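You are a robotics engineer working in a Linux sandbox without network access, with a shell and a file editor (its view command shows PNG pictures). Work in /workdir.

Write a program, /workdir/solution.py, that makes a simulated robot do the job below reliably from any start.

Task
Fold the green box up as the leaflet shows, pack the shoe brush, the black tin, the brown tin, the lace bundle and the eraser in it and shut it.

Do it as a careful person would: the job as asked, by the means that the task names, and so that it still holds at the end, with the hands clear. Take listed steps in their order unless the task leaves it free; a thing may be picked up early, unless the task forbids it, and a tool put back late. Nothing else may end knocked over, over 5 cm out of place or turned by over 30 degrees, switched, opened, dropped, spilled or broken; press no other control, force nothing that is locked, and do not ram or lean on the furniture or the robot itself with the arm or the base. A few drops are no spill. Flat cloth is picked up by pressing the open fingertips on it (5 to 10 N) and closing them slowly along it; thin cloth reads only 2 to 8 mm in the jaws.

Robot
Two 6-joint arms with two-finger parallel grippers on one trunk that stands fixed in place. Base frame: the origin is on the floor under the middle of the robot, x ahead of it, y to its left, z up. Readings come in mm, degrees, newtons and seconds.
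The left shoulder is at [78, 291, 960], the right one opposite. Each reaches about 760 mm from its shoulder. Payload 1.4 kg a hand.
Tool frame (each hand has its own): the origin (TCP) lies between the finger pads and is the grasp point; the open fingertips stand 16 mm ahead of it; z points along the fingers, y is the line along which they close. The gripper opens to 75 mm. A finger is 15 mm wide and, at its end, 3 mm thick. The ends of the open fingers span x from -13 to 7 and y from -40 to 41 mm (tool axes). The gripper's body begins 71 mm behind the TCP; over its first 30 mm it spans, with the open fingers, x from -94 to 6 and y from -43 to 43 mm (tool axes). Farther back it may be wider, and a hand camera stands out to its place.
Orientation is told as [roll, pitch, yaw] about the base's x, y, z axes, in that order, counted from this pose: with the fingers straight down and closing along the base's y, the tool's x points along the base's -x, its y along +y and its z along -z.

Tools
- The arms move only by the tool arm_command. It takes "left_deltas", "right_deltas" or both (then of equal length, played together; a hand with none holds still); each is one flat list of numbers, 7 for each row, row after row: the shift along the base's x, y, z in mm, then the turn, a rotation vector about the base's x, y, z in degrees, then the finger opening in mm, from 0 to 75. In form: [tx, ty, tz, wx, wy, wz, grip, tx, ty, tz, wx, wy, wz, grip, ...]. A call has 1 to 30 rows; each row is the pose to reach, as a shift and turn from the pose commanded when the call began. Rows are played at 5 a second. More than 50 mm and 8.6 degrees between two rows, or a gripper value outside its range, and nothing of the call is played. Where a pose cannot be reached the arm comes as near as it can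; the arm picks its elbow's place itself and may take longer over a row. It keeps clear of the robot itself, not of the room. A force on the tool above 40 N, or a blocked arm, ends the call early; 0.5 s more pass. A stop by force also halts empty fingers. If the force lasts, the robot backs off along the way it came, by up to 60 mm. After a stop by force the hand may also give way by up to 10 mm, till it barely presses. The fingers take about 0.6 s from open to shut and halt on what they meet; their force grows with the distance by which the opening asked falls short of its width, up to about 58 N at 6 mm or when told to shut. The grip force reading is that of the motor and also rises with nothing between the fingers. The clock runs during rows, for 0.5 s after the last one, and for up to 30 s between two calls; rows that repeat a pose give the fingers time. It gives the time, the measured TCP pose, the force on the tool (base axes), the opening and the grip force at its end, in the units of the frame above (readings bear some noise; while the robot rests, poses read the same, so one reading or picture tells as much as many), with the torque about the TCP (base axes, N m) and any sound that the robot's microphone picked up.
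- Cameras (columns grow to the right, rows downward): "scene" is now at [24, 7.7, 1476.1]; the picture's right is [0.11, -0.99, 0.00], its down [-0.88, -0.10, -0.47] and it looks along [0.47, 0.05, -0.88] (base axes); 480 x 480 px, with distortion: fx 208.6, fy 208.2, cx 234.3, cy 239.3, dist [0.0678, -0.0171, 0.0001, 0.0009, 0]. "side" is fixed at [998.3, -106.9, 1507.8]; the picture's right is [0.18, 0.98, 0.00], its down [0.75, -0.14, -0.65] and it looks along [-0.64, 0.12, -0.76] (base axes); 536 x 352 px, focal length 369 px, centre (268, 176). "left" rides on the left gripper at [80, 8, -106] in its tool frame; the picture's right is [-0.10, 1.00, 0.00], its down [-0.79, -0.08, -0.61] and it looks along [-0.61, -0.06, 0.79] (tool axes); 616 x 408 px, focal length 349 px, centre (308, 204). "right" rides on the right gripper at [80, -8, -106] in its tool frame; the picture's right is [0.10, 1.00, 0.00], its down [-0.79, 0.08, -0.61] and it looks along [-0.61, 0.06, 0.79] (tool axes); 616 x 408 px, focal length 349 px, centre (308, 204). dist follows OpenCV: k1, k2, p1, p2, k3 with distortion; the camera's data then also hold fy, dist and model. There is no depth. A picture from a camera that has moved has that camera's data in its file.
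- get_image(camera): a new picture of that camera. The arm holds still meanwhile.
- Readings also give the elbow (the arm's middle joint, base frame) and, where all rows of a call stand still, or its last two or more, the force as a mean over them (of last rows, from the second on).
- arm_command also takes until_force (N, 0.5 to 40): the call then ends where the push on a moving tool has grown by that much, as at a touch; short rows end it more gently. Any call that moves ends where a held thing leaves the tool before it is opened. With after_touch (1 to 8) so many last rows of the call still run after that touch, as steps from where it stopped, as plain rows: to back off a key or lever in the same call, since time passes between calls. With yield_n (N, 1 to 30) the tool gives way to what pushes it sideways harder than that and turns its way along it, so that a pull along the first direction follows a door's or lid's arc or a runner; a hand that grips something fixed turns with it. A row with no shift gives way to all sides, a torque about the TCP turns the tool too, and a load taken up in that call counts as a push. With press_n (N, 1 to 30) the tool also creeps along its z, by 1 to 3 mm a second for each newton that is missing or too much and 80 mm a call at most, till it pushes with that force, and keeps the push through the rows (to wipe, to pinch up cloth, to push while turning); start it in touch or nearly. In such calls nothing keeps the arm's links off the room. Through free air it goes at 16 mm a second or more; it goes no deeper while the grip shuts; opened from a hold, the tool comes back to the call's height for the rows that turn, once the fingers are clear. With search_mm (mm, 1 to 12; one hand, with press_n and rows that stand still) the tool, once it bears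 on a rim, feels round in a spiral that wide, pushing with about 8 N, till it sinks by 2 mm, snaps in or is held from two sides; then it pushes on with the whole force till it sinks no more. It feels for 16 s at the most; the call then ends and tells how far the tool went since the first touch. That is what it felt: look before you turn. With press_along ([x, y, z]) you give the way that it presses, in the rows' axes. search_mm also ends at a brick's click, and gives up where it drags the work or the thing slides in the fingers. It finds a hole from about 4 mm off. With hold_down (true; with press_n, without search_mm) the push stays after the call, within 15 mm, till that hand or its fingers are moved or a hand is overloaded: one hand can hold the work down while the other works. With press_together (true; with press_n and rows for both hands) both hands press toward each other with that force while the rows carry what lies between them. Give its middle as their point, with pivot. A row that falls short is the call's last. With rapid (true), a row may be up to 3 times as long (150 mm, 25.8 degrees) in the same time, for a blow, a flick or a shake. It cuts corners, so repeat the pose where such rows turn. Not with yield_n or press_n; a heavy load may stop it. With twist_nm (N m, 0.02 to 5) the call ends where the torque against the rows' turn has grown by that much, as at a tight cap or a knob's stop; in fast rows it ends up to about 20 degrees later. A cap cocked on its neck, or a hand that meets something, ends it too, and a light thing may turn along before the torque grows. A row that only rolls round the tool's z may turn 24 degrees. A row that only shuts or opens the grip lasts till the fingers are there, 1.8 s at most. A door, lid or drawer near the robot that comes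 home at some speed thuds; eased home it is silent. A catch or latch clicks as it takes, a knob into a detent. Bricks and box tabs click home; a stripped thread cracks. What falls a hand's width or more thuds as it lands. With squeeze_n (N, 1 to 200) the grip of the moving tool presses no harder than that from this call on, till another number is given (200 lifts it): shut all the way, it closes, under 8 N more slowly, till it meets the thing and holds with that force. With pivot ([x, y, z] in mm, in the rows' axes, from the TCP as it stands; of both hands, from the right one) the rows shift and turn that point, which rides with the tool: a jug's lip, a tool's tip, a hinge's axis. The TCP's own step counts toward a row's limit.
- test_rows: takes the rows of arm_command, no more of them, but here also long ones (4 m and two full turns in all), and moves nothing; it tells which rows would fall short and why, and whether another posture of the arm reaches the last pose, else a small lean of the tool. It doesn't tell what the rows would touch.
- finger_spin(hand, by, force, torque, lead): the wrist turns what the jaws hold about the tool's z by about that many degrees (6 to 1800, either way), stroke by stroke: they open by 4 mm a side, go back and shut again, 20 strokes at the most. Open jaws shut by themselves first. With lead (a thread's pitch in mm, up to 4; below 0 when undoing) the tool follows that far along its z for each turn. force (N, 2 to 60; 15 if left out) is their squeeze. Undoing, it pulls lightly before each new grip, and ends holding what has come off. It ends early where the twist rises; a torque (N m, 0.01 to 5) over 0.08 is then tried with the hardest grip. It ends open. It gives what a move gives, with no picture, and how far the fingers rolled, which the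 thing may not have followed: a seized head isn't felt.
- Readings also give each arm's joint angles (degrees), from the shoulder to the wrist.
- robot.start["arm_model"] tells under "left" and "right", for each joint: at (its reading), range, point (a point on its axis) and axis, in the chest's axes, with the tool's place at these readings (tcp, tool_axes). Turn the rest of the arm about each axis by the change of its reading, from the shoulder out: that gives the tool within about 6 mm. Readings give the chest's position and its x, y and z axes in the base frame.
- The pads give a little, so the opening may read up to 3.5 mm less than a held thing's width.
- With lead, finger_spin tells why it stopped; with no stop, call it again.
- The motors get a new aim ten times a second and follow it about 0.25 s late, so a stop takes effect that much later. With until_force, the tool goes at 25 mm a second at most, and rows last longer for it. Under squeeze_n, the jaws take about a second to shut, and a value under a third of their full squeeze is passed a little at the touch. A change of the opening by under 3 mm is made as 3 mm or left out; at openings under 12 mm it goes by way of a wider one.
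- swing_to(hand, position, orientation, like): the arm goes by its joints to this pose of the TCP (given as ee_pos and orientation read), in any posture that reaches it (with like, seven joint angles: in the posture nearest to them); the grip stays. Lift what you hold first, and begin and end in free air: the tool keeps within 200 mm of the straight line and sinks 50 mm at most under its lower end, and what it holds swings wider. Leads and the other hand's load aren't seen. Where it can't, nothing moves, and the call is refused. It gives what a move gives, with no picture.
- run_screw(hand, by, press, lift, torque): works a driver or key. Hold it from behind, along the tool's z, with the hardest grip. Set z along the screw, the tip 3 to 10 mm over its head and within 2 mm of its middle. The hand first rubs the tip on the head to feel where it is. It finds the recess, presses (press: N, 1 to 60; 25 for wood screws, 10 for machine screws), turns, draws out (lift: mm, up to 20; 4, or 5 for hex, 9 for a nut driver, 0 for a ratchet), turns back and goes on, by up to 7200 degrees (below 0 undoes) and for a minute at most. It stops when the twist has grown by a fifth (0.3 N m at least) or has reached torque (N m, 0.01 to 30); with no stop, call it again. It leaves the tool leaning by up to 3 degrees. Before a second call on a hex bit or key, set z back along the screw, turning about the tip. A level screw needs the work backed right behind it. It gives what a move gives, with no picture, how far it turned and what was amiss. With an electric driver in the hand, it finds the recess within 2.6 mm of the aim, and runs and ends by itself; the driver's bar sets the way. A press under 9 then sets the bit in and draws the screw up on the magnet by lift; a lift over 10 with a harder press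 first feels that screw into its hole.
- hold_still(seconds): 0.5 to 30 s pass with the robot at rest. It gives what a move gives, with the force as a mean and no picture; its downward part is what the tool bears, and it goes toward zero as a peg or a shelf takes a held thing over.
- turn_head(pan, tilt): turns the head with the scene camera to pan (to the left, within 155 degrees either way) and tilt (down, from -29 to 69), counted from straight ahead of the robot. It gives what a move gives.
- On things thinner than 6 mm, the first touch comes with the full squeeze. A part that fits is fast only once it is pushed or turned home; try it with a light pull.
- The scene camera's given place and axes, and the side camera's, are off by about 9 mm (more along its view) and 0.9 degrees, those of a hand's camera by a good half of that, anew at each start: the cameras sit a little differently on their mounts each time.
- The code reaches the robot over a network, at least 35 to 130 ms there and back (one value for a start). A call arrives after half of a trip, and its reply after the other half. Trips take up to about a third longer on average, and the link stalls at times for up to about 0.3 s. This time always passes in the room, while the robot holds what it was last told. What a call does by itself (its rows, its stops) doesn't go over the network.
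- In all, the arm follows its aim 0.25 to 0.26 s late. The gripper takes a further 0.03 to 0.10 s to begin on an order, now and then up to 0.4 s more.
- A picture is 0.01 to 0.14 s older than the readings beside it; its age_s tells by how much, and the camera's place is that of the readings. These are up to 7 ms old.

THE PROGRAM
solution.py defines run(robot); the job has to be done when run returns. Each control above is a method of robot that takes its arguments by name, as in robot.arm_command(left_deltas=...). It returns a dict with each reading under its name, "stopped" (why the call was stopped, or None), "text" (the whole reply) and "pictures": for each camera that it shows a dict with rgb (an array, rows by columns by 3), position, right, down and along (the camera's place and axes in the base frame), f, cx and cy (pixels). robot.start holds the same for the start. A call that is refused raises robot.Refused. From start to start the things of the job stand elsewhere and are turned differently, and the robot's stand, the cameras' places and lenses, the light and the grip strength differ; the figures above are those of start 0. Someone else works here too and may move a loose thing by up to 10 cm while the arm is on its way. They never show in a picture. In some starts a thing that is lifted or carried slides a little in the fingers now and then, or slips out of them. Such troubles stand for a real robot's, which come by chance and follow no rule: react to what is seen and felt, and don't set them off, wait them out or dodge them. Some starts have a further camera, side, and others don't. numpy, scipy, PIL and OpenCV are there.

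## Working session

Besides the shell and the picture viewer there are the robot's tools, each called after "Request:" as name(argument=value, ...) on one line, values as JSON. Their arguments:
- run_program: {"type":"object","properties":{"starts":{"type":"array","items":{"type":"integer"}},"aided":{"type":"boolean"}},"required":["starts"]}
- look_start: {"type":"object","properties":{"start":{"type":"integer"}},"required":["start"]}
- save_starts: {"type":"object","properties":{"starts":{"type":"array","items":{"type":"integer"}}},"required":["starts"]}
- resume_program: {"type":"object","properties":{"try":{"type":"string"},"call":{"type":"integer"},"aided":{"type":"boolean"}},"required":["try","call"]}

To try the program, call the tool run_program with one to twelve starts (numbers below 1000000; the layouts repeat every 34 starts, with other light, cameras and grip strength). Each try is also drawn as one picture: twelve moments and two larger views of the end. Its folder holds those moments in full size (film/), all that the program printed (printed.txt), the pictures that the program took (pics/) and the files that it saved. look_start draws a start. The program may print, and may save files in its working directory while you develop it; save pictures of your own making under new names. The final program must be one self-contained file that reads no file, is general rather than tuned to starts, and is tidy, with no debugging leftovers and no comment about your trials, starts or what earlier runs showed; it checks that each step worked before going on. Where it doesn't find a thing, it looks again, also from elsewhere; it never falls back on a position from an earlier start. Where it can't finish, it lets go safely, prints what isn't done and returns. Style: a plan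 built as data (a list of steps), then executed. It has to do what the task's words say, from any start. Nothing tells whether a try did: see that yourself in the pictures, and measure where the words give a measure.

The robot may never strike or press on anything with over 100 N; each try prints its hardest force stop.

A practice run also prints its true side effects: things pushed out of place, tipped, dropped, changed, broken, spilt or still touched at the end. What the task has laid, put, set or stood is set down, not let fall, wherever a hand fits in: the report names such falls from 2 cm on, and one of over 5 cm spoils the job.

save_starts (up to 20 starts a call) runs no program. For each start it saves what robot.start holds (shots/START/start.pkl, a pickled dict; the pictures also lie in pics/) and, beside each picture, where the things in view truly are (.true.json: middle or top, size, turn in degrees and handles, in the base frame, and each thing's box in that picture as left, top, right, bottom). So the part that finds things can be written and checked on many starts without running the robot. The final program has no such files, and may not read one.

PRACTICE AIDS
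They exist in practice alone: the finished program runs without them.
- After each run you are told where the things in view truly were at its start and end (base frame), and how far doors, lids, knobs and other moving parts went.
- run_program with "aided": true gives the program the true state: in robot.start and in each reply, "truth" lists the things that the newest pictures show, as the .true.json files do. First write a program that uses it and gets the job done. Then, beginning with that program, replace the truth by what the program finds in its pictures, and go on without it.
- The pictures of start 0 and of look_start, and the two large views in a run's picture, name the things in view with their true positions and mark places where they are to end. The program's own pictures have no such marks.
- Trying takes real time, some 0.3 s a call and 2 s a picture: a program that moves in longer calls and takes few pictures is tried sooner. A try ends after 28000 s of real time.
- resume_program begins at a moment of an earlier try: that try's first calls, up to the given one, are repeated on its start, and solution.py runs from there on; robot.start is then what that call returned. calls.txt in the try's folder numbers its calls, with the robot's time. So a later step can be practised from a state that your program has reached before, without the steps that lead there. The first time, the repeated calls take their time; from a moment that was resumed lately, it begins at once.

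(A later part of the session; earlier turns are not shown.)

```bash
cd /workdir; cat src/f_watching.py
```

```text
# ---------------------------------------------------------------- looking

PALM = np.array(list(itertools.product((-94, 6), (-45, 45), (-69, -100))), float)
# What stands around the work, from corner to corner in the table's axes: cloths, socks, shelf board, lasts and post.
SURROUNDINGS = np.array([[(-1200, 400, 0), (-745, 680, 52)], [(-240, 395, 0), (85, 660, 10)], [(25, -800, 220), (450, 200, 295)],
                         [(105, -800, 295), (450, 0, 380)], [(20, 160, -100), (65, 215, 900)]], float)


def shown(hand, a, points):
    """The share of these points that a hand's camera would show in each posture, past its fingers and the beam."""
    eyes, axes = hand.camera(a, hand.errors)
    local = (points - eyes[:, None]) @ axes
    right, down = np.moveaxis(local[..., :2] / np.maximum(local[..., 2:], 1), -1, 0)
    framed = (abs(right) < .82) & (down > -.55) & (down < np.where(abs(right) < .2, .25, -.08))
    return (framed & (distances(np.linspace(points, eyes[:, None], 7), [BEAM]).min(0) > 0)).mean(1)


class Watcher(Body):
    """Finds out where things are, and how the arms and cameras are off."""

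    def __init__(self, robot):
        super().__init__(robot)
        self.head = np.zeros(3), np.eye(3)   # how the scene camera truly sits on its mount
        self.random = np.random.default_rng(0)
        self.goods, self.board = {}, None    # each of the goods with its place and yaw; the board as a block
        self.woods = {name: [wood_samples(data["rgb"])] for name, data in robot.start["pictures"].items()}

    def picture(self, name):
        data = self.robot.get_image(camera=name)["pictures"][name]
        (eye, axes), balls = camera_pose(data), {hand.name: hand.balls(hand.actual(), hand.opening) for hand in self.hands}
        self.woods[name] = (self.woods[name] + [wood_samples(data["rgb"])])[:8]
        white = np.median(np.concatenate(self.woods[name] + [np.full((1, 3), 4.9, np.float32)]), 0)
        if name == "scene":
            picture = Picture(data, eye + axes @ self.head[0], axes @ self.head[1], white, np.concatenate(list(balls.values())))
            picture.given, picture.doubt = (eye, axes), np.repeat([1.5, .1], 3)
            return picture
        hand = getattr(self, name)
        R = axes @ hand.mount[1].T
        hand.read = hand.angles(eye - R @ hand.mount[0], R)
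        (eye, axes), (p, R) = hand.camera(hand.read, hand.errors), hand.pose(hand.read + hand.misreading(hand.read))
        balls[name][:HAND] = eye - 999 * axes[:, 2]
        parts = [p + points @ R.T for points in (*np.split(fingers(hand.opening), 2), PALM)]
        picture = Picture(data, eye, axes, white, np.concatenate(list(balls.values())), parts)
        picture.read = hand.read
        return picture

    def views(self, hand, targets, distances, margin):
        """The postures, clear of everything, in which a hand's camera looks at one of these points."""
        sight = PRESSES @ hand.mount[1] @ unit([0, -.25, 1])
        offsets = -apply(PRESSES, hand.mount[0]) - np.array(distances)[:, None, None] * sight
        p = (np.array(targets)[:, None, None] + offsets).reshape(-1, 3)
        turn = np.arange(len(p)) % len(PRESSES)
        a, other = hand.solve(p, PRESSES[turn]), self.other(hand)
        a = a[(hand.room(a) > 10) & (sight[turn, 2] < -.55)]
        return a[self.clearance(hand, a, 75., self.box.blocks(), other.balls(other.actual(), other.opening)[None]) > margin]

    def stand_back(self):
        for hand, azimuth in zip(self.hands, (45, -15)):
            self.travel(hand, np.array([azimuth, -100, 95, 85, 0, 0.]), 75, self.box.blocks() if self.box else [])

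    def find_box(self):
        """Find the flat blank and what stands around it, with the head turned if need be."""
        self.stand_back()
        pan, tilt = self.robot.start["head pan, tilt"]
        for turn in (0, 20, -20, 45):
            if turn:
                self.robot.turn_head(pan=pan + turn, tilt=tilt)
            picture = self.picture("scene")
            if box := find_blank(picture):
                self.box = fit(place_roughly(box, [picture], step=4), [picture], freedom(20, 5), (4, 4, 3, 3, 2, 2))[0]
                return picture
        raise Trouble("the blank is nowhere to be seen")

    def note_furniture(self, picture):
        rating, corner, axes = find_table(picture, self.box.origin)
        foot, turn = find_leaflet(picture, corner, axes)
        leaning_back = turn @ rot(-27 * X)
        self.table, self.head_place = (corner, axes), picture.eye
        self.room = [BEAM, (foot + leaning_back @ [0, 58, 148], leaning_back, np.array([212, 60, 150.]))]
        self.room += [(corner + axes @ (low + high) / 2, axes, (high - low) / 2) for low, high in SURROUNDINGS]
        self.furniture = self.room

    def inland(self, points):
        """How far points lie within the table's near edge and its right end."""
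        corner, axes = self.table
        along, back, _ = np.moveaxis((points - corner) @ axes, -1, 0)
        return np.minimum(np.minimum(back, -along), np.minimum(along + 1000, 715 - back))

    def study(self, hand, count=9):
        """Pictures of the blank from postures that differ as much as possible, each located on the blank."""
        box = self.box
        a = self.views(hand, box.place([(u, v, 0) for u in (-90, 0, 90) for v in (-130, 0, 130)]), (280, 340, 400), 55)
        share = shown(hand, a, box.place(MARKS[MARK_CUT][::8]))
        a = a[share >= np.median(share)]
        chosen = [hand.target]
        while len(chosen) <= count:
            chosen.append(a[cdist(a * [1, 1, 1, .8, .8, .6], np.array(chosen) * [1, 1, 1, .8, .8, .6]).min(1).argmax()])
        pictures, chosen = [], chosen[1:]
        while chosen:
            goal = chosen.pop(cdist(chosen, [hand.target]).argmin())
            with contextlib.suppress(Trouble):
                self.travel(hand, goal, 75, box.blocks())
                picture = self.picture(hand.name)
                if locate(picture, box) > .6:
                    pictures.append(picture)
        self.stand_back()
        return pictures

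    def get_ready(self):
        """Find the blank and the furniture, and measure the arms and the cameras on the blank."""
        for _ in range(3):
            scene = self.find_box()
            self.note_furniture(scene)
            views = {hand: self.study(hand) for hand in self.hands}
            before, scene = self.box, self.find_box()
            if norm(self.box.where - before.where) < 5 and min(map(len, views.values())) > 4:
                self.box, misfit = calibrate(views, before)
                locate(scene, self.box)
                eye, axes = scene.given
                self.head = (scene.eye - eye) @ axes, axes.T @ scene.axes
                self.note_furniture(scene)
                return self.find_board()
        raise Trouble("the arms could not be measured on the blank")

    def lookout(self, hand, points, variety=0.):
        """Bring a hand to a near posture from which its camera shows most of these points."""
        middle = points.mean(0)
        a = self.views(hand, [middle], (300, 370, 440), 45)
        aside = norm(cross(hand.chain(a)[0] - middle, unit(self.head_place - middle)))
        costs = abs((a - hand.target) * [1, 1, 1, .8, .7, .6]).max(1, initial=0) / 100 + .7 * ramp(aside, 200, 80)
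        costs += variety * self.random.normal(size=len(a)) - 2.5 * shown(hand, a, points)
        for goal in a[costs.argsort()[:3]]:
            with contextlib.suppress(Trouble):
                return self.travel(hand, goal, 75, self.box.blocks())

    def see(self, loose=(), step=32):
        """Fit the box to a picture from each camera; gives the share of its edges that were found."""
        pictures = [self.picture(name) for name in ("scene", "left", "right")]
        self.box, share = fit(place_roughly(self.box, pictures, loose, step), pictures, freedom(6, 2, 1, loose))
        return share

    def look(self, loose=()):
        """Find out where the box is and how these panels stand; from elsewhere, if it is not seen well."""
        for variety in (0, .3, .6):
            points = np.concatenate([self.box.rim()[::5]] + [self.box.on(name, PANELS[name][3]) for name in loose])
            for hand in self.hands:
                self.lookout(hand, points, variety)
            if self.see(loose, 64 if variety else 32) > .4:
                return
            loose = list(PANELS)[1:] if variety else loose

    def glance(self):
        """With the hands at the box, make sure that it is still where it was."""
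        before = self.box
        self.see()
        if norm((self.box.where - before.where) * [1, 1, 3]) > 14:
            raise Trouble("the box has been moved")

    def support(self, point):
        """The height of what lies under a point: the table, the board or the box's base."""
        blocks = self.box.blocks()[:1] + [self.board] * bool(self.board)
        return max([TABLE] + [middle[2] + half[2] for middle, axes, half in blocks if (abs((point - middle) @ axes) < half)[:2].all()])

    def spot(self, picture, name, near, size, least=.4):
        """Note where one of the goods lies, if a picture shows it around a point."""
        rating, place, yaw = find_good(picture, name, near, size, lambda points: self.inland(points) > 5)
        ray = place + GOODS[name][3] * Z - picture.eye
        if rating > least:
            self.goods[name] = place + ray * (self.support(place) - place[2]) / ray[2], yaw
        return rating > least

    def find_goods(self, names):
        """Look for goods all over the table, and then with a hand's camera at one likely place after another."""
        (corner, axes), scene = self.table, self.picture("scene")
        hints = [find_good(scene, name, corner + axes @ [-400, 250, 5], 520, lambda points: self.inland(points) > 5)[1] for name in names]
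        places = [np.median(hints, 0), self.box.origin] + [corner + axes @ [along, 200, 5] for along in (-170, -400, -700)]
        for variety, middle, hand in itertools.product((0, .5), places, (self.right, self.left)):
            self.lookout(hand, grid(middle, 110, 55).reshape(-1, 3), variety)
            picture = self.picture(hand.name)
            names = [name for name in names if not (self.spot(picture, name, middle, 190) and
                     picture.at(picture.clear, picture.pixels(outline(name, *self.goods[name]))).min() > .5)]
            if not names:
                return
        for name in names:
            self.goods.pop(name, None)
        raise Trouble(f"the {names[0]} is nowhere to be seen")

    def find_board(self):
        """The board lies under the goods, and the brush lies across it."""
        self.find_goods(list(GOODS))
        middle, axes = np.mean([place for place, _ in self.goods.values()], 0), yawed(self.goods["shoe brush"][1])
        self.board = np.r_[middle[:2], TABLE + 4.5], axes, np.array([95, 150, 4.5])
        self.furniture = self.room + [(self.board[0], axes, np.array([97, 152, 28.]))]
        self.goods = {}
```

```bash
cd /workdir; cat src/g_folding.py
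```

```text
# ---------------------------------------------------------------- folding with two hands

def pressing(box, hold, force=(0, 0, 0), height=0):
    """The waypoint at which shut fingers press on a spot of the box, or hover over it."""
    spot, turn = hold
    return way(box.place(spot) + height * Z, PRESSES[turn], 0, force, PRESS_TIPS[turn])


def resistance(box, name, angle):
    """The moment with which a crease, at rest as in this box, resists being bent to an angle."""
    _, out, _, outline = PANELS[name]
    rest = max(box.folds[name], 0)
    before = rest / .55 + 9
    yielding = np.interp(max(angle, before), [0, 20, 50, 65, 100, 130], [0, 1.7, 1.8, 1.6, 1.15, .95]) / 1000
    return np.ptp(outline @ cross(out, Z)) * yielding * np.clip((angle - rest) / (before - rest), 0, 1)


def folding_force(box, name, point, moment):
    """The least force at a point that has this moment about a crease."""
    origin, axis = box.crease(name)
    sweep = cross(axis, point - origin)
    return 1000 * moment * sweep / dot(sweep, sweep)


def meeting(box, name, p, R, points, heading):
    """The fingertip comes toward p along a heading: where it first touches the panel, and with which of its points."""
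    axes, origin = box.frames[name]
    outline = PANELS[name][3]
    start = p + (points - points[points[:, 2] > 15.9].mean(0)) @ R.T
    sides = np.array([outline.min(0) - CARD / 2 * Z, outline.max(0) + CARD / 2 * Z])
    crossings = (sides[:, None] - (start - origin) @ axes) / (heading @ axes + 1e-9)
    enter, leave = crossings.min(0).max(1), crossings.max(0).min(1)
    enter[enter > leave] = np.inf
    if enter.min() == np.inf:
        raise Trouble(f"the fingers would miss the {name}")
    first = enter < enter.min() + .4
    return start[first].mean(0) + enter.min() * heading, points[first].mean(0)


def stroke(function):
    """The moves that a function makes can be told apart, and worked out anew for the box as it is seen later."""
    def make(box, *arguments):
        move = function(box, *arguments)
        move.name = repr([function.__name__] + [a for a in arguments if not isinstance(a, list)])
        move.arguments, move.anew = arguments, lambda box: make(box, *arguments)
        return move
    return make


class Move:
    """One way to do a stroke: waypoints for a hand in named parts, the box at each, and the panels it may touch."""

    def __init__(self, touches, cost=0.):
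        self.touches, self.cost = touches, cost
        self.ways, self.boxes, self.parts, self.tips = [], [], {}, {}
        self.held = 999   # the other hand holds the box for so many waypoints

    def add(self, part, box, p, R, grip, force=(0, 0, 0), tip=TIP, moment=(0, 0, 0)):
        self.ways.append(way(p, R, grip, force, tip, moment))
        self.boxes.append(box)
        self.parts.setdefault(part, []).append(self.ways[-1])
        self.tips[part] = tip

    def keys(self):
        """The waypoints that matter for planning: those that lie apart, and those with the greatest forces."""
        p, R, grip, wrench = (np.array(part) for part in zip(*self.ways))
        marks, kept = np.c_[p, 120 * R[:, :, 0], 120 * R[:, :, 2], 5 * wrench[:, :3]], [0]
        while (far := cdist(marks, marks[kept]).min(1)).max() > 22:
            kept.append(far.argmax())
        self.kept = kept = np.array(sorted({*kept, norm(wrench[:, :3]).argmax()}))
        return p[kept], R[kept], grip[kept], wrench[kept], [self.boxes[i] for i in kept]

    def fit(self):
        """How much room the box leaves to the hand."""
        room = []
        for p, R, grip, _, box in zip(*self.keys):
            raised = [block for block in box.blocks(self.touches) if block[0][2] > TABLE + 5] + [BEAM]
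            room += [gaps(hand_balls(p, R, grip), box.blocks() + [TABLETOP])[FINGERS:].min() + 8,
                     5 * distances(p + fingers(grip)[::3] @ R.T, raised[:-1] or [COLUMN]).min()]
        return min(room)

    def swept(self, hand):
        return hand.balls(hand.solve(*self.keys[:2]), self.keys[2])

    def elsewhere(self, places):
        """The key waypoints if the box stood at each of these places (x, y, yaw), or at one for each waypoint."""
        (p, R, grip, wrench, _), box = self.keys, self.boxes[0]
        places = places.reshape(len(places), -1, 3)
        turn = yawed(places[..., 2] - box.yaw)
        return (apply(turn, p - box.origin) + places * [1, 1, 0] + TABLE * Z, turn @ R, grip,
                np.concatenate([apply(turn, wrench[:, :3]), apply(turn, wrench[:, 3:])], -1))


class Folder(Watcher):
    """Chooses which hand works and how the other one holds the box down, and brings both there."""

    def __init__(self, robot):
        super().__init__(robot)
        self.hold, self.tried = None, collections.Counter()

    def rate(self, hand, move, places):
        """How much room a move leaves to a hand's arm, in mm, with the box at each place; and the arm's postures."""
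        p, R, grip, wrench = move.elsewhere(places)
        a = hand.solve(p, R)
        free = 3 * hand.room(a).min(1) - 999 * (abs(np.diff(a, axis=1)).max((1, 2)) > 100)
        good = free > 3
        if good.any():
            aim, balls = hand.aim(a[good], hand.torques(a[good], wrench[good])), hand.balls(a[good], grip)
            free[good] = np.min([3 * hand.room(a[good]), 3 * hand.room(aim), 3 * hand.slack(a[good], aim) + 8,
                                 gaps(balls, self.furniture).min(-1) - 5, tucked(balls) - 15,
                                 gaps(hand.balls(aim, grip) - hand.errors[6:9], [BEAM]).min(-1) + 5], (0, 2))
        return np.minimum(free, min(move.fit, 30) if free.max() > 0 else 0) - move.cost, a

    def holds(self, hand, spots, force, boxes):
        """The ways to press with shut fingers on one of these spots of the box, wherever these boxes stand."""
        which, turn = np.divmod(np.arange(len(spots) * len(PRESSES)), len(PRESSES))
        free, swept = np.full(len(which), 30.), np.zeros((len(which), 0, len(RADII), 3))
        for _, group in itertools.groupby(boxes, lambda box: (box.x, box.y, box.yaw)):
            group = list(group)
            raised = [b for box in group for b in box.blocks() if b[0][2] > TABLE + 4] + [BEAM]
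            R, lever = PRESSES[turn], apply(PRESSES, PRESS_TIPS)[turn]
            p = group[0].place(spots)[which] - lever
            a = hand.solve(p, R)
            free = np.min([free, 3 * hand.room(a), 3 * hand.room(hand.solve(p + 30 * Z, R)), self.inland(p + lever)], 0)
            which, turn, free, swept, a, lever = (part[free > 8] for part in (which, turn, free, swept, a, lever))
            aim, plain = (hand.aim(a, hand.torques(a, np.c_[np.tile(f, (len(a), 1)), cross(lever / 1000, f)]))
                          for f in (force, force * Z))
            balls, aimed = hand.balls(a, 0.), hand.balls(aim, 0.) - hand.errors[6:9]
            free = np.min([free, gaps(balls, self.furniture).min(-1) - 5, gaps(aimed, [BEAM]).min(-1) + 5,
                           3 * hand.room(aim), 3 * hand.slack(a, np.array([aim, plain])).min(0), gaps(balls, raised)[:, 4:].min(-1) + 8,
                           gaps(balls, [TABLETOP])[:, FINGERS:].min(-1)], 0)
            swept = np.concatenate([swept, np.stack([balls, aimed, hand.balls(plain, 0.)], 1)], 1)
            which, turn, free, swept, a = (part[free > 3] for part in (which, turn, free, swept, a))
        return free - .01 * abs(a - hand.target).max(1, initial=0), swept, np.array(spots, float)[which], turn

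    def choose(self, moves, place, spots=None, press=0):
        """With the box at a place: the best score, its hand and move, and with spots the other hand's hold."""
        places = np.array([place], float)
        rated = [(.6 ** self.tried[move.name], *self.rate(hand, move, places), hand, move) for move in moves for hand in self.hands]
        best, known = (0, None, None, None), {}
        for trust, (score,), (a,), hand, move in sorted(rated, key=lambda r: -r[0] * r[1][0])[:12]:
            if trust * score <= best[0] + 1:
                break
            p, _, grip, wrench = move.elsewhere(places)
            boxes = [Box(*(b.where + place - move.boxes[0].where), b.folds) for b in move.keys[4]]
            swept, hold = hand.balls(a, grip), None
            score = min(score, min(gaps(b, box.blocks())[-12:].min() for b, box in zip(swept, boxes)) - 5 - move.cost)
            if spots is not None:
                held = sum(move.kept < move.held)
                p, wrench, grip, a, swept, boxes = p[0, :held], wrench[0, :held], grip[:held], a[:held], swept[:held], boxes[:held]
                other, forces = self.other(hand), wrench[:, :3] * [1, 1, 0]
                if other not in known:
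                    known[other] = self.holds(other, spots, -press * Z - .7 * forces[norm(forces).argmax()], boxes[::-2])
                room, balls, spot, turn = known[other]
                twist = abs(cross((p - boxes[0].place(spot)[:, None]) / 1000, forces)[..., 2] + wrench[:, 5]).max(1)
                scores = np.minimum(np.minimum(room, 75 - 100 * twist) - move.cost, score + .001 * room)
                good = scores > best[0]
                if not good.any():
                    continue
                aimed = hand.balls(hand.aim(a, hand.torques(a, wrench)), grip)
                for k, these in enumerate((swept, aimed, aimed)):
                    good = scores > best[0]
                    scores[good] = np.minimum(scores[good], between(balls[good, k], these) - 10 - move.cost)
                score, hold = scores.max(), (spot[scores.argmax()], turn[scores.argmax()])
            if trust * score > best[0]:
                best = trust * score, hand, move, hold
        return best

    def space(self, boxes, places):
        """How far the box in these shapes stays from everything else, and within the table, at each place."""
        box = boxes[0]
        free = distances(box.carried(np.concatenate([b.rim() for b in boxes]), places), self.furniture + [COLUMN]).min(1)
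        return np.minimum(free, self.inland(box.carried(box.on("base", [(0, 0, 0)]), places)[:, 0]) - 70)

    def places(self, box):
        """The places to which the box can be slid in a straight line."""
        here, random, found = box.where, np.random.default_rng(0), [box.where[None]]
        least = min(self.space([box], here[None])[0] - 1, 6)
        while len(found) < 40 and sum(map(len, found)) < 500:
            places = here + random.uniform(-1, 1, (1000, 3)) * [180, 220, 80]
            for share, needed in ((1, 8), (.5, least), (.25, least), (.75, least)):
                places = places[self.space([box], here + share * (places - here)) > needed]
            found.append(places)
        return np.concatenate(found)[:500]

    def survey(self, moves, spots=None, press=0):
        """The best score with its place, among those to which the box can be slid."""
        box = self.box
        places = self.places(box)
        effort = norm((places - [box.x, box.y, box.yaw]) * [1, 1, 3]) / 60
        room = self.space(moves[0].boxes[::6], places)
        bounds = np.min([np.max([self.rate(hand, move, places)[0] for move in moves for hand in self.hands], 0), 2 * room], 0) - effort
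        best = 0, None
        for _ in range(40):
            i = bounds.argmax()
            if bounds[i] < best[0] + 2:
                break
            score = min(self.choose(moves, places[i], spots, press)[0] - effort[i], bounds[i])
            best = max(best, (score, places[i]), key=lambda pair: pair[0])
            near = np.exp(-(norm((places - places[i]) * [1, 1, 3]) / 35) ** 2)
            bounds -= near * (bounds[i] - score + 1)
            bounds[i] = 0
        return best

    def make_way(self, hand, swept, boxes):
        """Take an idle hand out of the way of the other arm's postures and of the box in these shapes."""
        (p, R), side = hand.pose(hand.target), 1 if hand is self.left else -1
        home = unit((hand.foot - p) * [1, 1, 0])
        goals = [hand.solve(p + up * Z + back * home, R) for up, back in ((0, 0), (50, 40), (100, 90), (180, 60), (180, 180))]
        goals += [np.array([side * azimuth, -100, 95, 85, 0, 0.]) for azimuth in (15, -15, 45)]
        blocks = [block for box in boxes for block in box.blocks()]
        for i, goal in enumerate(goals):
            if hand.room(goal) > 1 and self.clearance(hand, goal[None], hand.opening, blocks, swept)[0] > 20:
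                with contextlib.suppress(Trouble):
                    return i and self.travel(hand, goal, hand.grip, self.box.blocks())
        raise Trouble(f"the {hand.name} hand cannot make way")

    def park(self, hand):
        side = 1 if hand is self.left else -1
        self.travel(hand, np.array([side * 15, -100, 95, 85, 0, 0.]), hand.grip, self.box.blocks())

    def reach(self, hand, waypoint):
        """Go through free air to a waypoint; the other hand makes way where it has to."""
        goal = hand.solve(*waypoint[:2])
        try:
            self.travel(hand, goal, waypoint[2], self.box.blocks())
        except Trouble:
            if self.other(hand).wrench.any():
                raise
            self.park(self.other(hand))
            self.travel(hand, goal, waypoint[2], self.box.blocks())

    def begin(self, hand, move, hold, press=0):
        """Bring a hand to a move's first waypoint, and press the box down with the other one; gives the move as it is now."""
        if hand is None:
            raise Trouble("the hands find no room to work")
        other = self.other(hand)
        self.make_way(other, move.swept(hand), move.keys[4])
        self.reach(hand, move.ways[0])
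        if hold:
            self.travel(other, other.solve(*pressing(self.box, hold, height=30)[:2]), 0, self.box.blocks())
        self.glance()
        self.tried[move.name] += 1
        if hold:
            self.hold = other, hold, press
            self.press({other: hold}, press)
        return hand, move.anew(self.box)

    def press(self, holds, force):
        self.move({hand: [pressing(self.box, hold, height=5)] for hand, hold in holds.items()}, step=12)
        self.move({hand: [pressing(self.box, hold, -f * Z) for f in (3, force)] for hand, hold in holds.items()}, step=3)

    def lift_off(self, holds):
        self.move({hand: [pressing(self.box, hold, height=h) for h in (0, 30)] for hand, hold in holds.items()}, step=12)

    def work(self, hand, waypoints, step=8, shift=0, rest=1):
        """Move a hand while the one that holds the box pushes back against it."""
        rows = hand.line([(p + shift, *more) for p, *more in waypoints], step)
        tracks = {hand: rows + rows[-1:] * rest}
        if self.hold:
            other, hold, press = self.hold
            tracks[other] = [(other.target, 0, pressing(self.box, hold, -press * Z - wrench[:3] * [.7, .7, 0])[3])
                             for _, _, wrench in tracks[hand]]
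        self.play(tracks)

    def unhold(self):
        if self.hold:
            (hand, hold, _), self.hold = self.hold, None
            self.lift_off({hand: hold})

    def slide(self, x, y, yaw):
        """Slide the box over the table with a fingertip of each hand."""
        box = self.box
        change = np.array([x - box.x, y - box.y, wrap(yaw - box.yaw)])
        count = int(max(norm(change[:2]) / 10, abs(change[2]) / 3)) + 2
        boxes = [Box(*([box.x, box.y, box.yaw] + change * t), box.folds) for t in np.linspace(0, 1, count)]
        spots = [(u, v, CARD) for u in (-60, 60) for v in (-55, 60)]
        spots += [(u, v, CARD) for u in (-60, 60) for v, name in ((-175, "front"), (120, "back"), (180, "back"), (250, "back"))
                  if box.folds[name] < 2]
        (room, balls, spot, turn), (room2, balls2, spot2, turn2) = (
            self.holds(hand, spots, -10 * Z + 4 * unit(change * [1, 1, 0]), [boxes[0], boxes[count // 2], boxes[-1]])
            for hand in self.hands)
        best = 3, None
        for i in np.random.default_rng(0).permutation(len(room))[:60 if len(room2) else 0]:
            apart = np.min([between(balls2[:, k], balls[i, k]) for k in range(9)], 0)
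            scores = np.minimum(np.minimum(room2, apart - 10), room[i]) * np.minimum(norm(spot2 - spot[i]) / 320, 1) ** 2
            if scores.max() > best[0]:
                best = scores.max(), {self.left: (spot[i], turn[i]), self.right: (spot2[scores.argmax()], turn2[scores.argmax()])}
        holds = best[1]
        if not holds:
            raise Trouble("the hands cannot slide the box there")
        for hand, hold in holds.items():
            self.reach(hand, pressing(box, hold, height=30))
        self.glance()
        self.press(holds, 10)
        drags = {hand: 5 * unit(boxes[-1].place(hold[0]) - boxes[-2].place(hold[0])) for hand, hold in holds.items()}
        self.move({hand: [pressing(b, hold, -10 * Z + 5 * unit(b.place(hold[0]) - a.place(hold[0])))
                          for a, b in zip(boxes, boxes[1:])] for hand, hold in holds.items()}, step=12, rest=2)
        self.box = boxes[-1]
        for _ in range(4):
            lags = {hand: (self.box.place(spot) - hand.at(PRESS_TIPS[turn])) * [1, 1, 0] for hand, (spot, turn) in holds.items()}
            if max(map(norm, lags.values())) < 4:
                break
            drags = {hand: drags[hand] + unit(lag) * min(.2 * norm(lag), 2) for hand, lag in lags.items()}
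            self.move({hand: [pressing(self.box, hold, drags[hand] - 10 * Z)] for hand, hold in holds.items()}, rest=2)
        self.lift_off(holds)
```

```bash
cd /workdir; cat src/h_strokes.py
```

```text
# ---------------------------------------------------------------- the strokes


def settled(angle):
    """The angle to which a crease springs back after it was held at this one."""
    return np.interp(angle, [0, 13, 15.5, 20, 42, 64, 95, 146, 180], [0, .5, 1.4, 4.5, 18.5, 33, 55, 86.7, 107])


def morph(a, b, step):
    """The shapes on the way from one box to another."""
    most = max(abs(b.folds[name] - a.folds[name]) for name in PANELS)
    return [a.folded({name: a.folds[name] + (b.folds[name] - a.folds[name]) * t for name in PANELS})
            for t in spread(0, 1, step / most)]


def bent(box, name, angle, load, squeeze):
    """The box with a panel pushed to an angle at the far edge; the creases on the way to that edge give a little."""
    give = min(angle - box.folds[name], 20) * load
    give *= .5 + .0045 * squeeze * min(give, 15)
    more = {"front": {"top": 1, "inner": .9}}.get(name, {})
    return box.folded({name: angle, **{other: box.folds[other] + share * give for other, share in more.items()}})


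@stroke
def lifting(box, name, leaf, spot, flip, skew, stages):
    """A finger's pad pushes the edge of a flat panel and lifts it by friction.

    Each stage bends the crease farther, lets it spring back and so leaves the finger more room under the edge.
    """
    out, spot, grip = PANELS[leaf][1], np.array([*spot, -CARD / 2]), 50
    outward = box.R @ out
    R = attitude(-Z * cos(8) - outward * sin(8), flip * cross(Z, outward) * cos(skew) - outward * sin(skew))
    side = np.sign(dot(R[:, 1], outward))
    pad = (RIM + grip / 2 * Y) * [1, side, 1]
    end = np.array([6.5 * (skew > 0), side * grip / 2, 16])
    move = Move(family(name) + ["base"], .4 * skew)
    move.add("near", box, box.on(leaf, spot) + 9 * outward + 35 * Z, R, grip, tip=end)
    stages = [(top, squeeze) for top, squeeze in stages[:-1] if settled(top) + 2 > box.folds[name]] + [stages[-1]]
    for stage, (top, squeeze) in enumerate(stages):
        edge = box.on(leaf, spot)
        depth = np.clip(edge[2] - TABLE, 0, 12)
        down = -3 * Z * (depth < 12)
        for shift, force in ((9 * outward + 6 * Z, 0 * Z), (8 * outward + 2 * Z, 0 * Z), (7 * outward, down / 3),
                             (7 * outward, down), (0 * Z, down - squeeze * outward)):
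            move.add(f"meet {stage}", box, edge - depth * Z + shift, R, grip, force, end)

        def push(part, angle, load):
            now = bent(box, name, angle, load, squeeze)
            axes, p = now.frames[leaf][0], now.on(leaf, spot)
            tip = end - depth * Z
            if axes[2, 2] < 0:
                p, tip = meeting(now, leaf, now.on(leaf, spot - depth * out), R, pad, axes[:, 2])
            force = folding_force(now, name, p, load * resistance(box, name, angle))
            origin, axis = now.crease(name)
            force -= squeeze * np.interp(angle, [25, 65], [1, 0]) * unit(p - origin - dot(p - origin, axis) * axis)
            move.add(part, now, p, R, grip, force, tip)

        for angle in spread(box.folds[name], top, top / 12 + 3):
            push(f"lift {stage}", angle, 1)
        rest = settled(top)
        for angle in spread(top, rest + 3.5 - 23 * (top > 100), top / 8 + 2)[1:]:
            push(f"ease {stage}", angle, max((angle - rest) / (top - rest), 0) * .8)
        box = box.folded({name: rest})
        p, R, grip, _ = move.ways[-1]
        move.add(f"ease {stage}", move.boxes[-1], p, R, grip, tip=0 * Z)
        move.add(f"ease {stage}", box, p + 10 * outward, R, grip, tip=0 * Z)
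    move.add("away", box, p + 15 * outward + 40 * Z, R, grip, tip=0 * Z)
    return move


def side_moves(box, name):
    return [lifting(box, name, name, (PANELS[name][1][0] * 154.4, v), flip, skew, ((19, 10), (45, 7.5), (153, 5)))
            for v in (-70, -35, 0, 35, 70) for flip in (1, -1) for skew in (0, 12, 24)]


def front_moves(box):
    return [lifting(box, "front", "inner", (u, -203.3), flip, skew, ((13.5, 9.5), (42, 4), (88, 3)))
            for u in (-85, -25, 25, 85) for flip in (1, -1) for skew in (0, 12)]


@stroke
def pinching(box, name, spot, heading, flip, top, steady, brushes=()):
    """The fingers pinch a panel at a spot, pointing along a heading in its plane, and turn it about its crease.

    Meanwhile the other creases stand as in `steady`, and the fingers may brush some other panels.
    """
    heading, spot = np.array([cos(heading), sin(heading), 0]), np.array([*spot, 0])
    relative = attitude(heading, flip * cross(Z, heading))
    move = Move([name, *brushes], max(146 - top, 0) / 5)

    def add(part, now, grip, load=0., back=0):
        p, moment = now.on(name, spot - back * heading), load * resistance(box, name, now.folds[name])
        move.add(part, now, p, now.frames[name][0] @ relative, grip, tip=8 * Z, moment=moment * now.crease(name)[1])

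    add("near", box, 30, back=45)
    add("meet", box, 30)
    add("shut", box, 0)
    folded, rest = box.folded({**steady, name: top}), box.folded({name: settled(top)})
    for now in morph(box, folded, 8):
        add("fold", now, 0, 1)
    for now in morph(folded, rest, 10)[1:]:
        add("ease", now, 0, .8 * (now.folds[name] - settled(top)) / (top - settled(top)))
    add("open", move.boxes[-1], 20)
    add("away", move.boxes[-1], 20, back=45)
    return move


def ear_moves(box, name):
    """Where the wrist cannot roll all the way, an ear is folded in two strokes."""
    side, out = PANELS[name][:2]
    s, e = PANELS[side][1][0], out[1]
    return [pinching(box, name, (s * 143, e * 132), atan2(e * sin(slant), -s * cos(slant)), flip, top, {side: 87})
            for slant in (0, -15, 15) for flip in (1, -1) for top in (146, 120, 95) if top > box.folds[name] / .595 + 20]


@stroke
def rolling(box, u, flip, slant):
    """The back and then the tip of one finger roll the front wall's flap over the ears; both fingers pinch it home."""
    inward, along = box.R @ Y, box.R @ X
    R = attitude(-Z * cos(slant) + along * sin(slant), flip * along)
    side, spot = np.sign(dot(R[:, 1], inward)), np.array([u, -190, -CARD / 2])
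    move = Move(family("front") + ["base", "left front ear", "right front ear"], abs(slant) / 10)
    rest = [box.folds[name] for name in ("front", "top", "inner")]
    shapes = np.array([rest, [90, rest[1] + 10, rest[2] + 8], [90, 45, 15], [90, 75, 15], [90, 90, 30], [90, 90, 60], [90, 90, 88]])

    def push(part, stage, load=1, off=0, up=0):
        front, top, inner = (np.interp(stage, range(len(shapes)), column) for column in shapes.T)
        now = box.folded(dict(front=front, top=top, inner=inner))
        normal, spot_now = now.frames["inner"][0][:, 2], now.on("inner", spot)
        grip = 58 if stage < 4 else dot(spot_now - box.origin, inward) + np.interp(stage, [4, 4.5], [99, 93])
        p, tip = meeting(now, "inner", spot_now, R, (RIM + grip / 2 * Y) * [1, side, 1], normal)
        force = load * normal * np.interp(stage, [0, 1, 1.3, 2, 6], [0, 2.7, 5, 7, 7.5])
        force[:2] *= np.interp(stage, [4, 4.5], [1, 0])
        move.add(part, now, p - off * inward + up * Z, R, grip, force, tip)

    push("near", 0, 0, 12, 40)
    push("push", 0, 0, 12)
    for stage in spread(0, 4, .25):
        push("push", stage)
    for stage in spread(4, 6, .25)[1:]:
        push("roll", stage)
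    now = move.boxes[-1]
    for part, grip, height in (("pinch", 0, 17), ("open", 25, 17), ("away", 25, 80)):
        move.add(part, now, box.place((u, -88, height)), R, grip)
    return move


def roll_moves(box):
    return [rolling(box, u, flip, slant) for u in (-60, -30, 0, 30, 60) for flip in (1, -1) for slant in (-20, 0, 20) if -flip * u < 50]


@stroke
def ridging(box, u, lean, flip, twist):
    """Shut fingers press the ridge of the rolled front wall down, so that its tabs drop into their slots."""
    R = box.R @ attitude(-Z * cos(lean) + X * sin(lean), flip * Y * cos(twist) + X * sin(twist))
    move = Move(family("front") + ["left front ear", "right front ear"], abs(twist) / 5 + abs(lean) / 10)
    for part, height, force in (("near", 28, 0), ("press", 4, 0), ("press", 0, 4), ("press", 0, 24), ("harder", 0, 29),
                                ("away", 0, 0), ("away", 30, 0)):
        move.add(part, box, box.place((u, -87, 56 + height)), R, 0, -force * Z, lowest(R, fingers(0)))
    return move


def ridge_moves(box):
    return [ridging(box, u, lean, flip, twist) for u in (-80, -50, 50, 80) for lean in (-25, -10, 0, 10, 25)
            for flip in (1, -1) for twist in (-30, 0, 30)]


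@stroke
def carrying(box, course, wall, along, slant, flip):
    """The fingers pinch a wall from above and lead the box along a course of places and folds."""
    boxes = [Box(*(where + (box.where - course[0][0]) * share), {**box.folds, **folds})
             for (where, folds), share in zip(course, np.linspace(1, 0, len(course)))]
    out, distance = PANELS[wall][1:3]
    heading = -out * cos(slant) + cross(Z, out) * sin(slant)
    spot = out * (distance + 21) + cross(Z, out) * along + 3.5 * Z * (wall == "front")
    relative = attitude(heading, flip * cross(Z, heading))
    touches = family(wall) + ["base", "left front ear", "right front ear"] if wall == "front" else [wall]
    move = Move(touches, 8 * (wall == "front"))

    def add(part, now, grip, back=0):
        tipped = np.clip(now.folds["base"] / 20, 0, 1) * (now.folds["base"] + 1 > now.folds["back"])
        moment = tipped * resistance(boxes[0], "back", now.folds["back"])
        p = now.on(wall, spot - back * heading) + 2 * Z * (part == "carry")
        move.add(part, now, p, now.frames[wall][0] @ relative, grip, -2.5 * moment * Z, TIP, -moment * now.R[:, 0])

    add("near", boxes[0], 30, 55)
    add("meet", boxes[0], 30)
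    add("shut", boxes[0], 0)
    for box in boxes:
        add("carry", box, 0)
    top = np.argmax([box.folds["base"] for box in boxes])
    move.parts["there"], move.parts["back"] = move.parts["carry"][:top + 1], move.parts["carry"][top:]
    add("open", boxes[-1], 30)
    add("away", boxes[-1], 30, 55)
    return move


def carry_moves(box, course, slants=(-30, -15, 0, 15, 30), spots=(-40, 0, 40)):
    return [carrying(box, course, wall, along, slant, flip) for wall in ("left", "right", "front") if box.folds[wall] > 70
            for along in spots for slant in slants for flip in (1, -1)]


def tipping(box, top=80):
    """The folds with which the tray is tipped onto its back wall (progress 0 to 1) and set down again (1 to 2)."""
    rest = settled(.87 * top) - 3
    up = [((a / top) ** 1.3, {"base": a, "back": max(a, box.folds["back"])}) for a in spread(0, top, 10)]
    down = [(1 + max(1 - a / rest, 0), {"base": a, "back": max(a, rest)})
            for a in np.r_[spread(top, rest, 15)[1:], spread(rest, 0, 8)[1:]]]
    progress, folds = zip(*up, *down)
    return np.array(progress), folds


@stroke
def swinging(box, leaf, spot, flip, slant, lean, end):
    """The pad of an open finger pushes the lid up and over by its far edge, and lets it spring back."""
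    R = box.R @ rot(lean * X) @ attitude(-Z * cos(slant) + X * sin(slant), flip * X)
    side, spot, backward = np.sign(dot(R[:, 1], box.R[:, 1])), np.array([*spot, -CARD / 2]), box.R[:, 1]
    move = Move(family("back") + ["base"], abs(slant) / 10 + (60 - end) / 4)

    def push(part, back, lid, load=0., shift=0):
        now = box.folded(dict(back=back, lid=lid))
        p, tip = now.on(leaf, spot), np.array([0, side * 37.5, -4])
        if back + lid > 90 + lean:
            p, tip = now.on(leaf, spot - 20 * Y), tip + 20 * Z
        move.add(part, now, p + shift, R, 75, folding_force(now, "lid", p, load * .3), tip)

    back, lid = box.folds["back"], box.folds["lid"]
    push("near", back, lid, shift=12 * backward - 45 * R[:, 2])
    push("push", back, lid, shift=12 * backward)
    for t in np.linspace(0, 1, 9):
        push("push", back + (90 - back) * t, lid + 13 * t, .8 * t ** .5)
    for angle in spread(lid + 13, end, 8)[1:]:
        push("push", 90, angle, 1)
    for t in np.linspace(0, 1, 9)[1:]:
        push("ease", 90 - 45 * t, end + (settled(end) - 3 - end) * t, .8 * (1 - t))
    push("away", 45, settled(end) - 3, shift=20 * backward)
    push("away", 45, settled(end) - 3, shift=20 * backward + 45 * Z)
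    return move


def swing_moves(box):
    return [swinging(box, "tuck", (u, 362), flip, slant, lean, end) for u in (-60, 0, 60) for flip in (1, -1)
            for slant in (-20, 0, 20) for lean in (-20, 0) for end in (60, 40)]


def wing_moves(box, name):
    s = PANELS[name][1][0]
    return [pinching(box, name, (s * 135, 286), -90 - s * slant, flip, 162, {**steady, "tuck": -25}, ["tuck", "lid"])
            for slant in (30, 40) for flip in (1, -1) for steady in ({}, {"back": 65})]


def tuck_moves(box):
    return [pinching(box, "tuck", (u, 345), -90 + slant, flip, top, steady) for u in (-40, 0, 40) for slant in (0, -20, 20)
            for flip in (1, -1) for top in (146, 130) for steady in ({}, {"back": 22})]


@stroke
def shutting(box, u, flip, slant, lean):
    """One finger pushes the lid over and down while the other one hooks the tuck in behind the front wall."""
    move = Move(family("back") + ["base"], abs(slant) / 10)
    backward = box.R[:, 1]

    def push(part, back, lid, tuck=None, force=None, shift=0, tilt=None):
        now = box.folded(dict(back=back, lid=lid, tuck=tuck or box.folds["tuck"]))
        tilt = np.interp(back + lid, [60, 150], [lean, 24]) if tilt is None else tilt
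        R = box.R @ rot(tilt * X) @ attitude(-Z * cos(slant) + X * sin(slant), flip * X)
        side, grip = np.sign(dot(R[:, 1], backward)), move.ways[-1][2] if move.ways else 75
        p, depth = now.on("lid", (u, 317.5, -CARD / 2)), 42
        if back + lid > 90 + tilt:
            p, depth = now.on("lid", (u, 317.5 - 42, -CARD / 2)), 0
        if tuck:
            normal = now.frames["tuck"][0][:, 2]
            grip = min(dot(p - now.on("tuck", (u, 340, -CARD / 2)), normal) / dot(side * R[:, 1], normal), 75)
        force = folding_force(now, "lid", p, .27) if force is None else force
        move.add(part, now, p + shift, R, grip, force, np.array([0, side * grip / 2, 16 - depth]))

    back, lid = box.folds["back"], box.folds["lid"]
    push("near", back, lid, None, 0 * Z, 16 * backward + 75 * (Z * cos(lean) - backward * sin(lean)))
    push("over", back, lid, None, 0 * Z, 16 * backward)
    for t in np.linspace(0, 1, 9):
        push("over", back + (90 - back) * t, lid + 18 * t)
    for angle in spread(lid + 18, 58, 6)[1:]:
        push("over", 90, angle)
    move.held = len(move.ways)
    push("hook", 90, 64)
    for angle, tuck in ((68, 85), (71, 95), (74, 102)):
        push("hook", 90, angle, tuck)
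    push("enter", 90, 77, 104, -4 * Z)
    push("enter", 90, 79, 104, -7 * Z)
    push("down", 90, 79, None, -5 * Z, tilt=14)
    for angle, tilt in ((82, 5), (86, -5), (90, -12)):
        push("down", 90, angle, None, -5 * Z, tilt=tilt)
    push("press", 90, 90, None, -14 * Z, tilt=-12)
    push("away", 90, 90, None, 0 * Z, tilt=-12)
    push("away", 90, 90, None, 0 * Z, 50 * Z, -12)
    return move


def shut_moves(box):
    return [shutting(box, u, flip, slant, lean) for u in (-50, 0, 50) for flip in (1, -1) for slant in (0, -15, 15) for lean in (-30, -10)]
```

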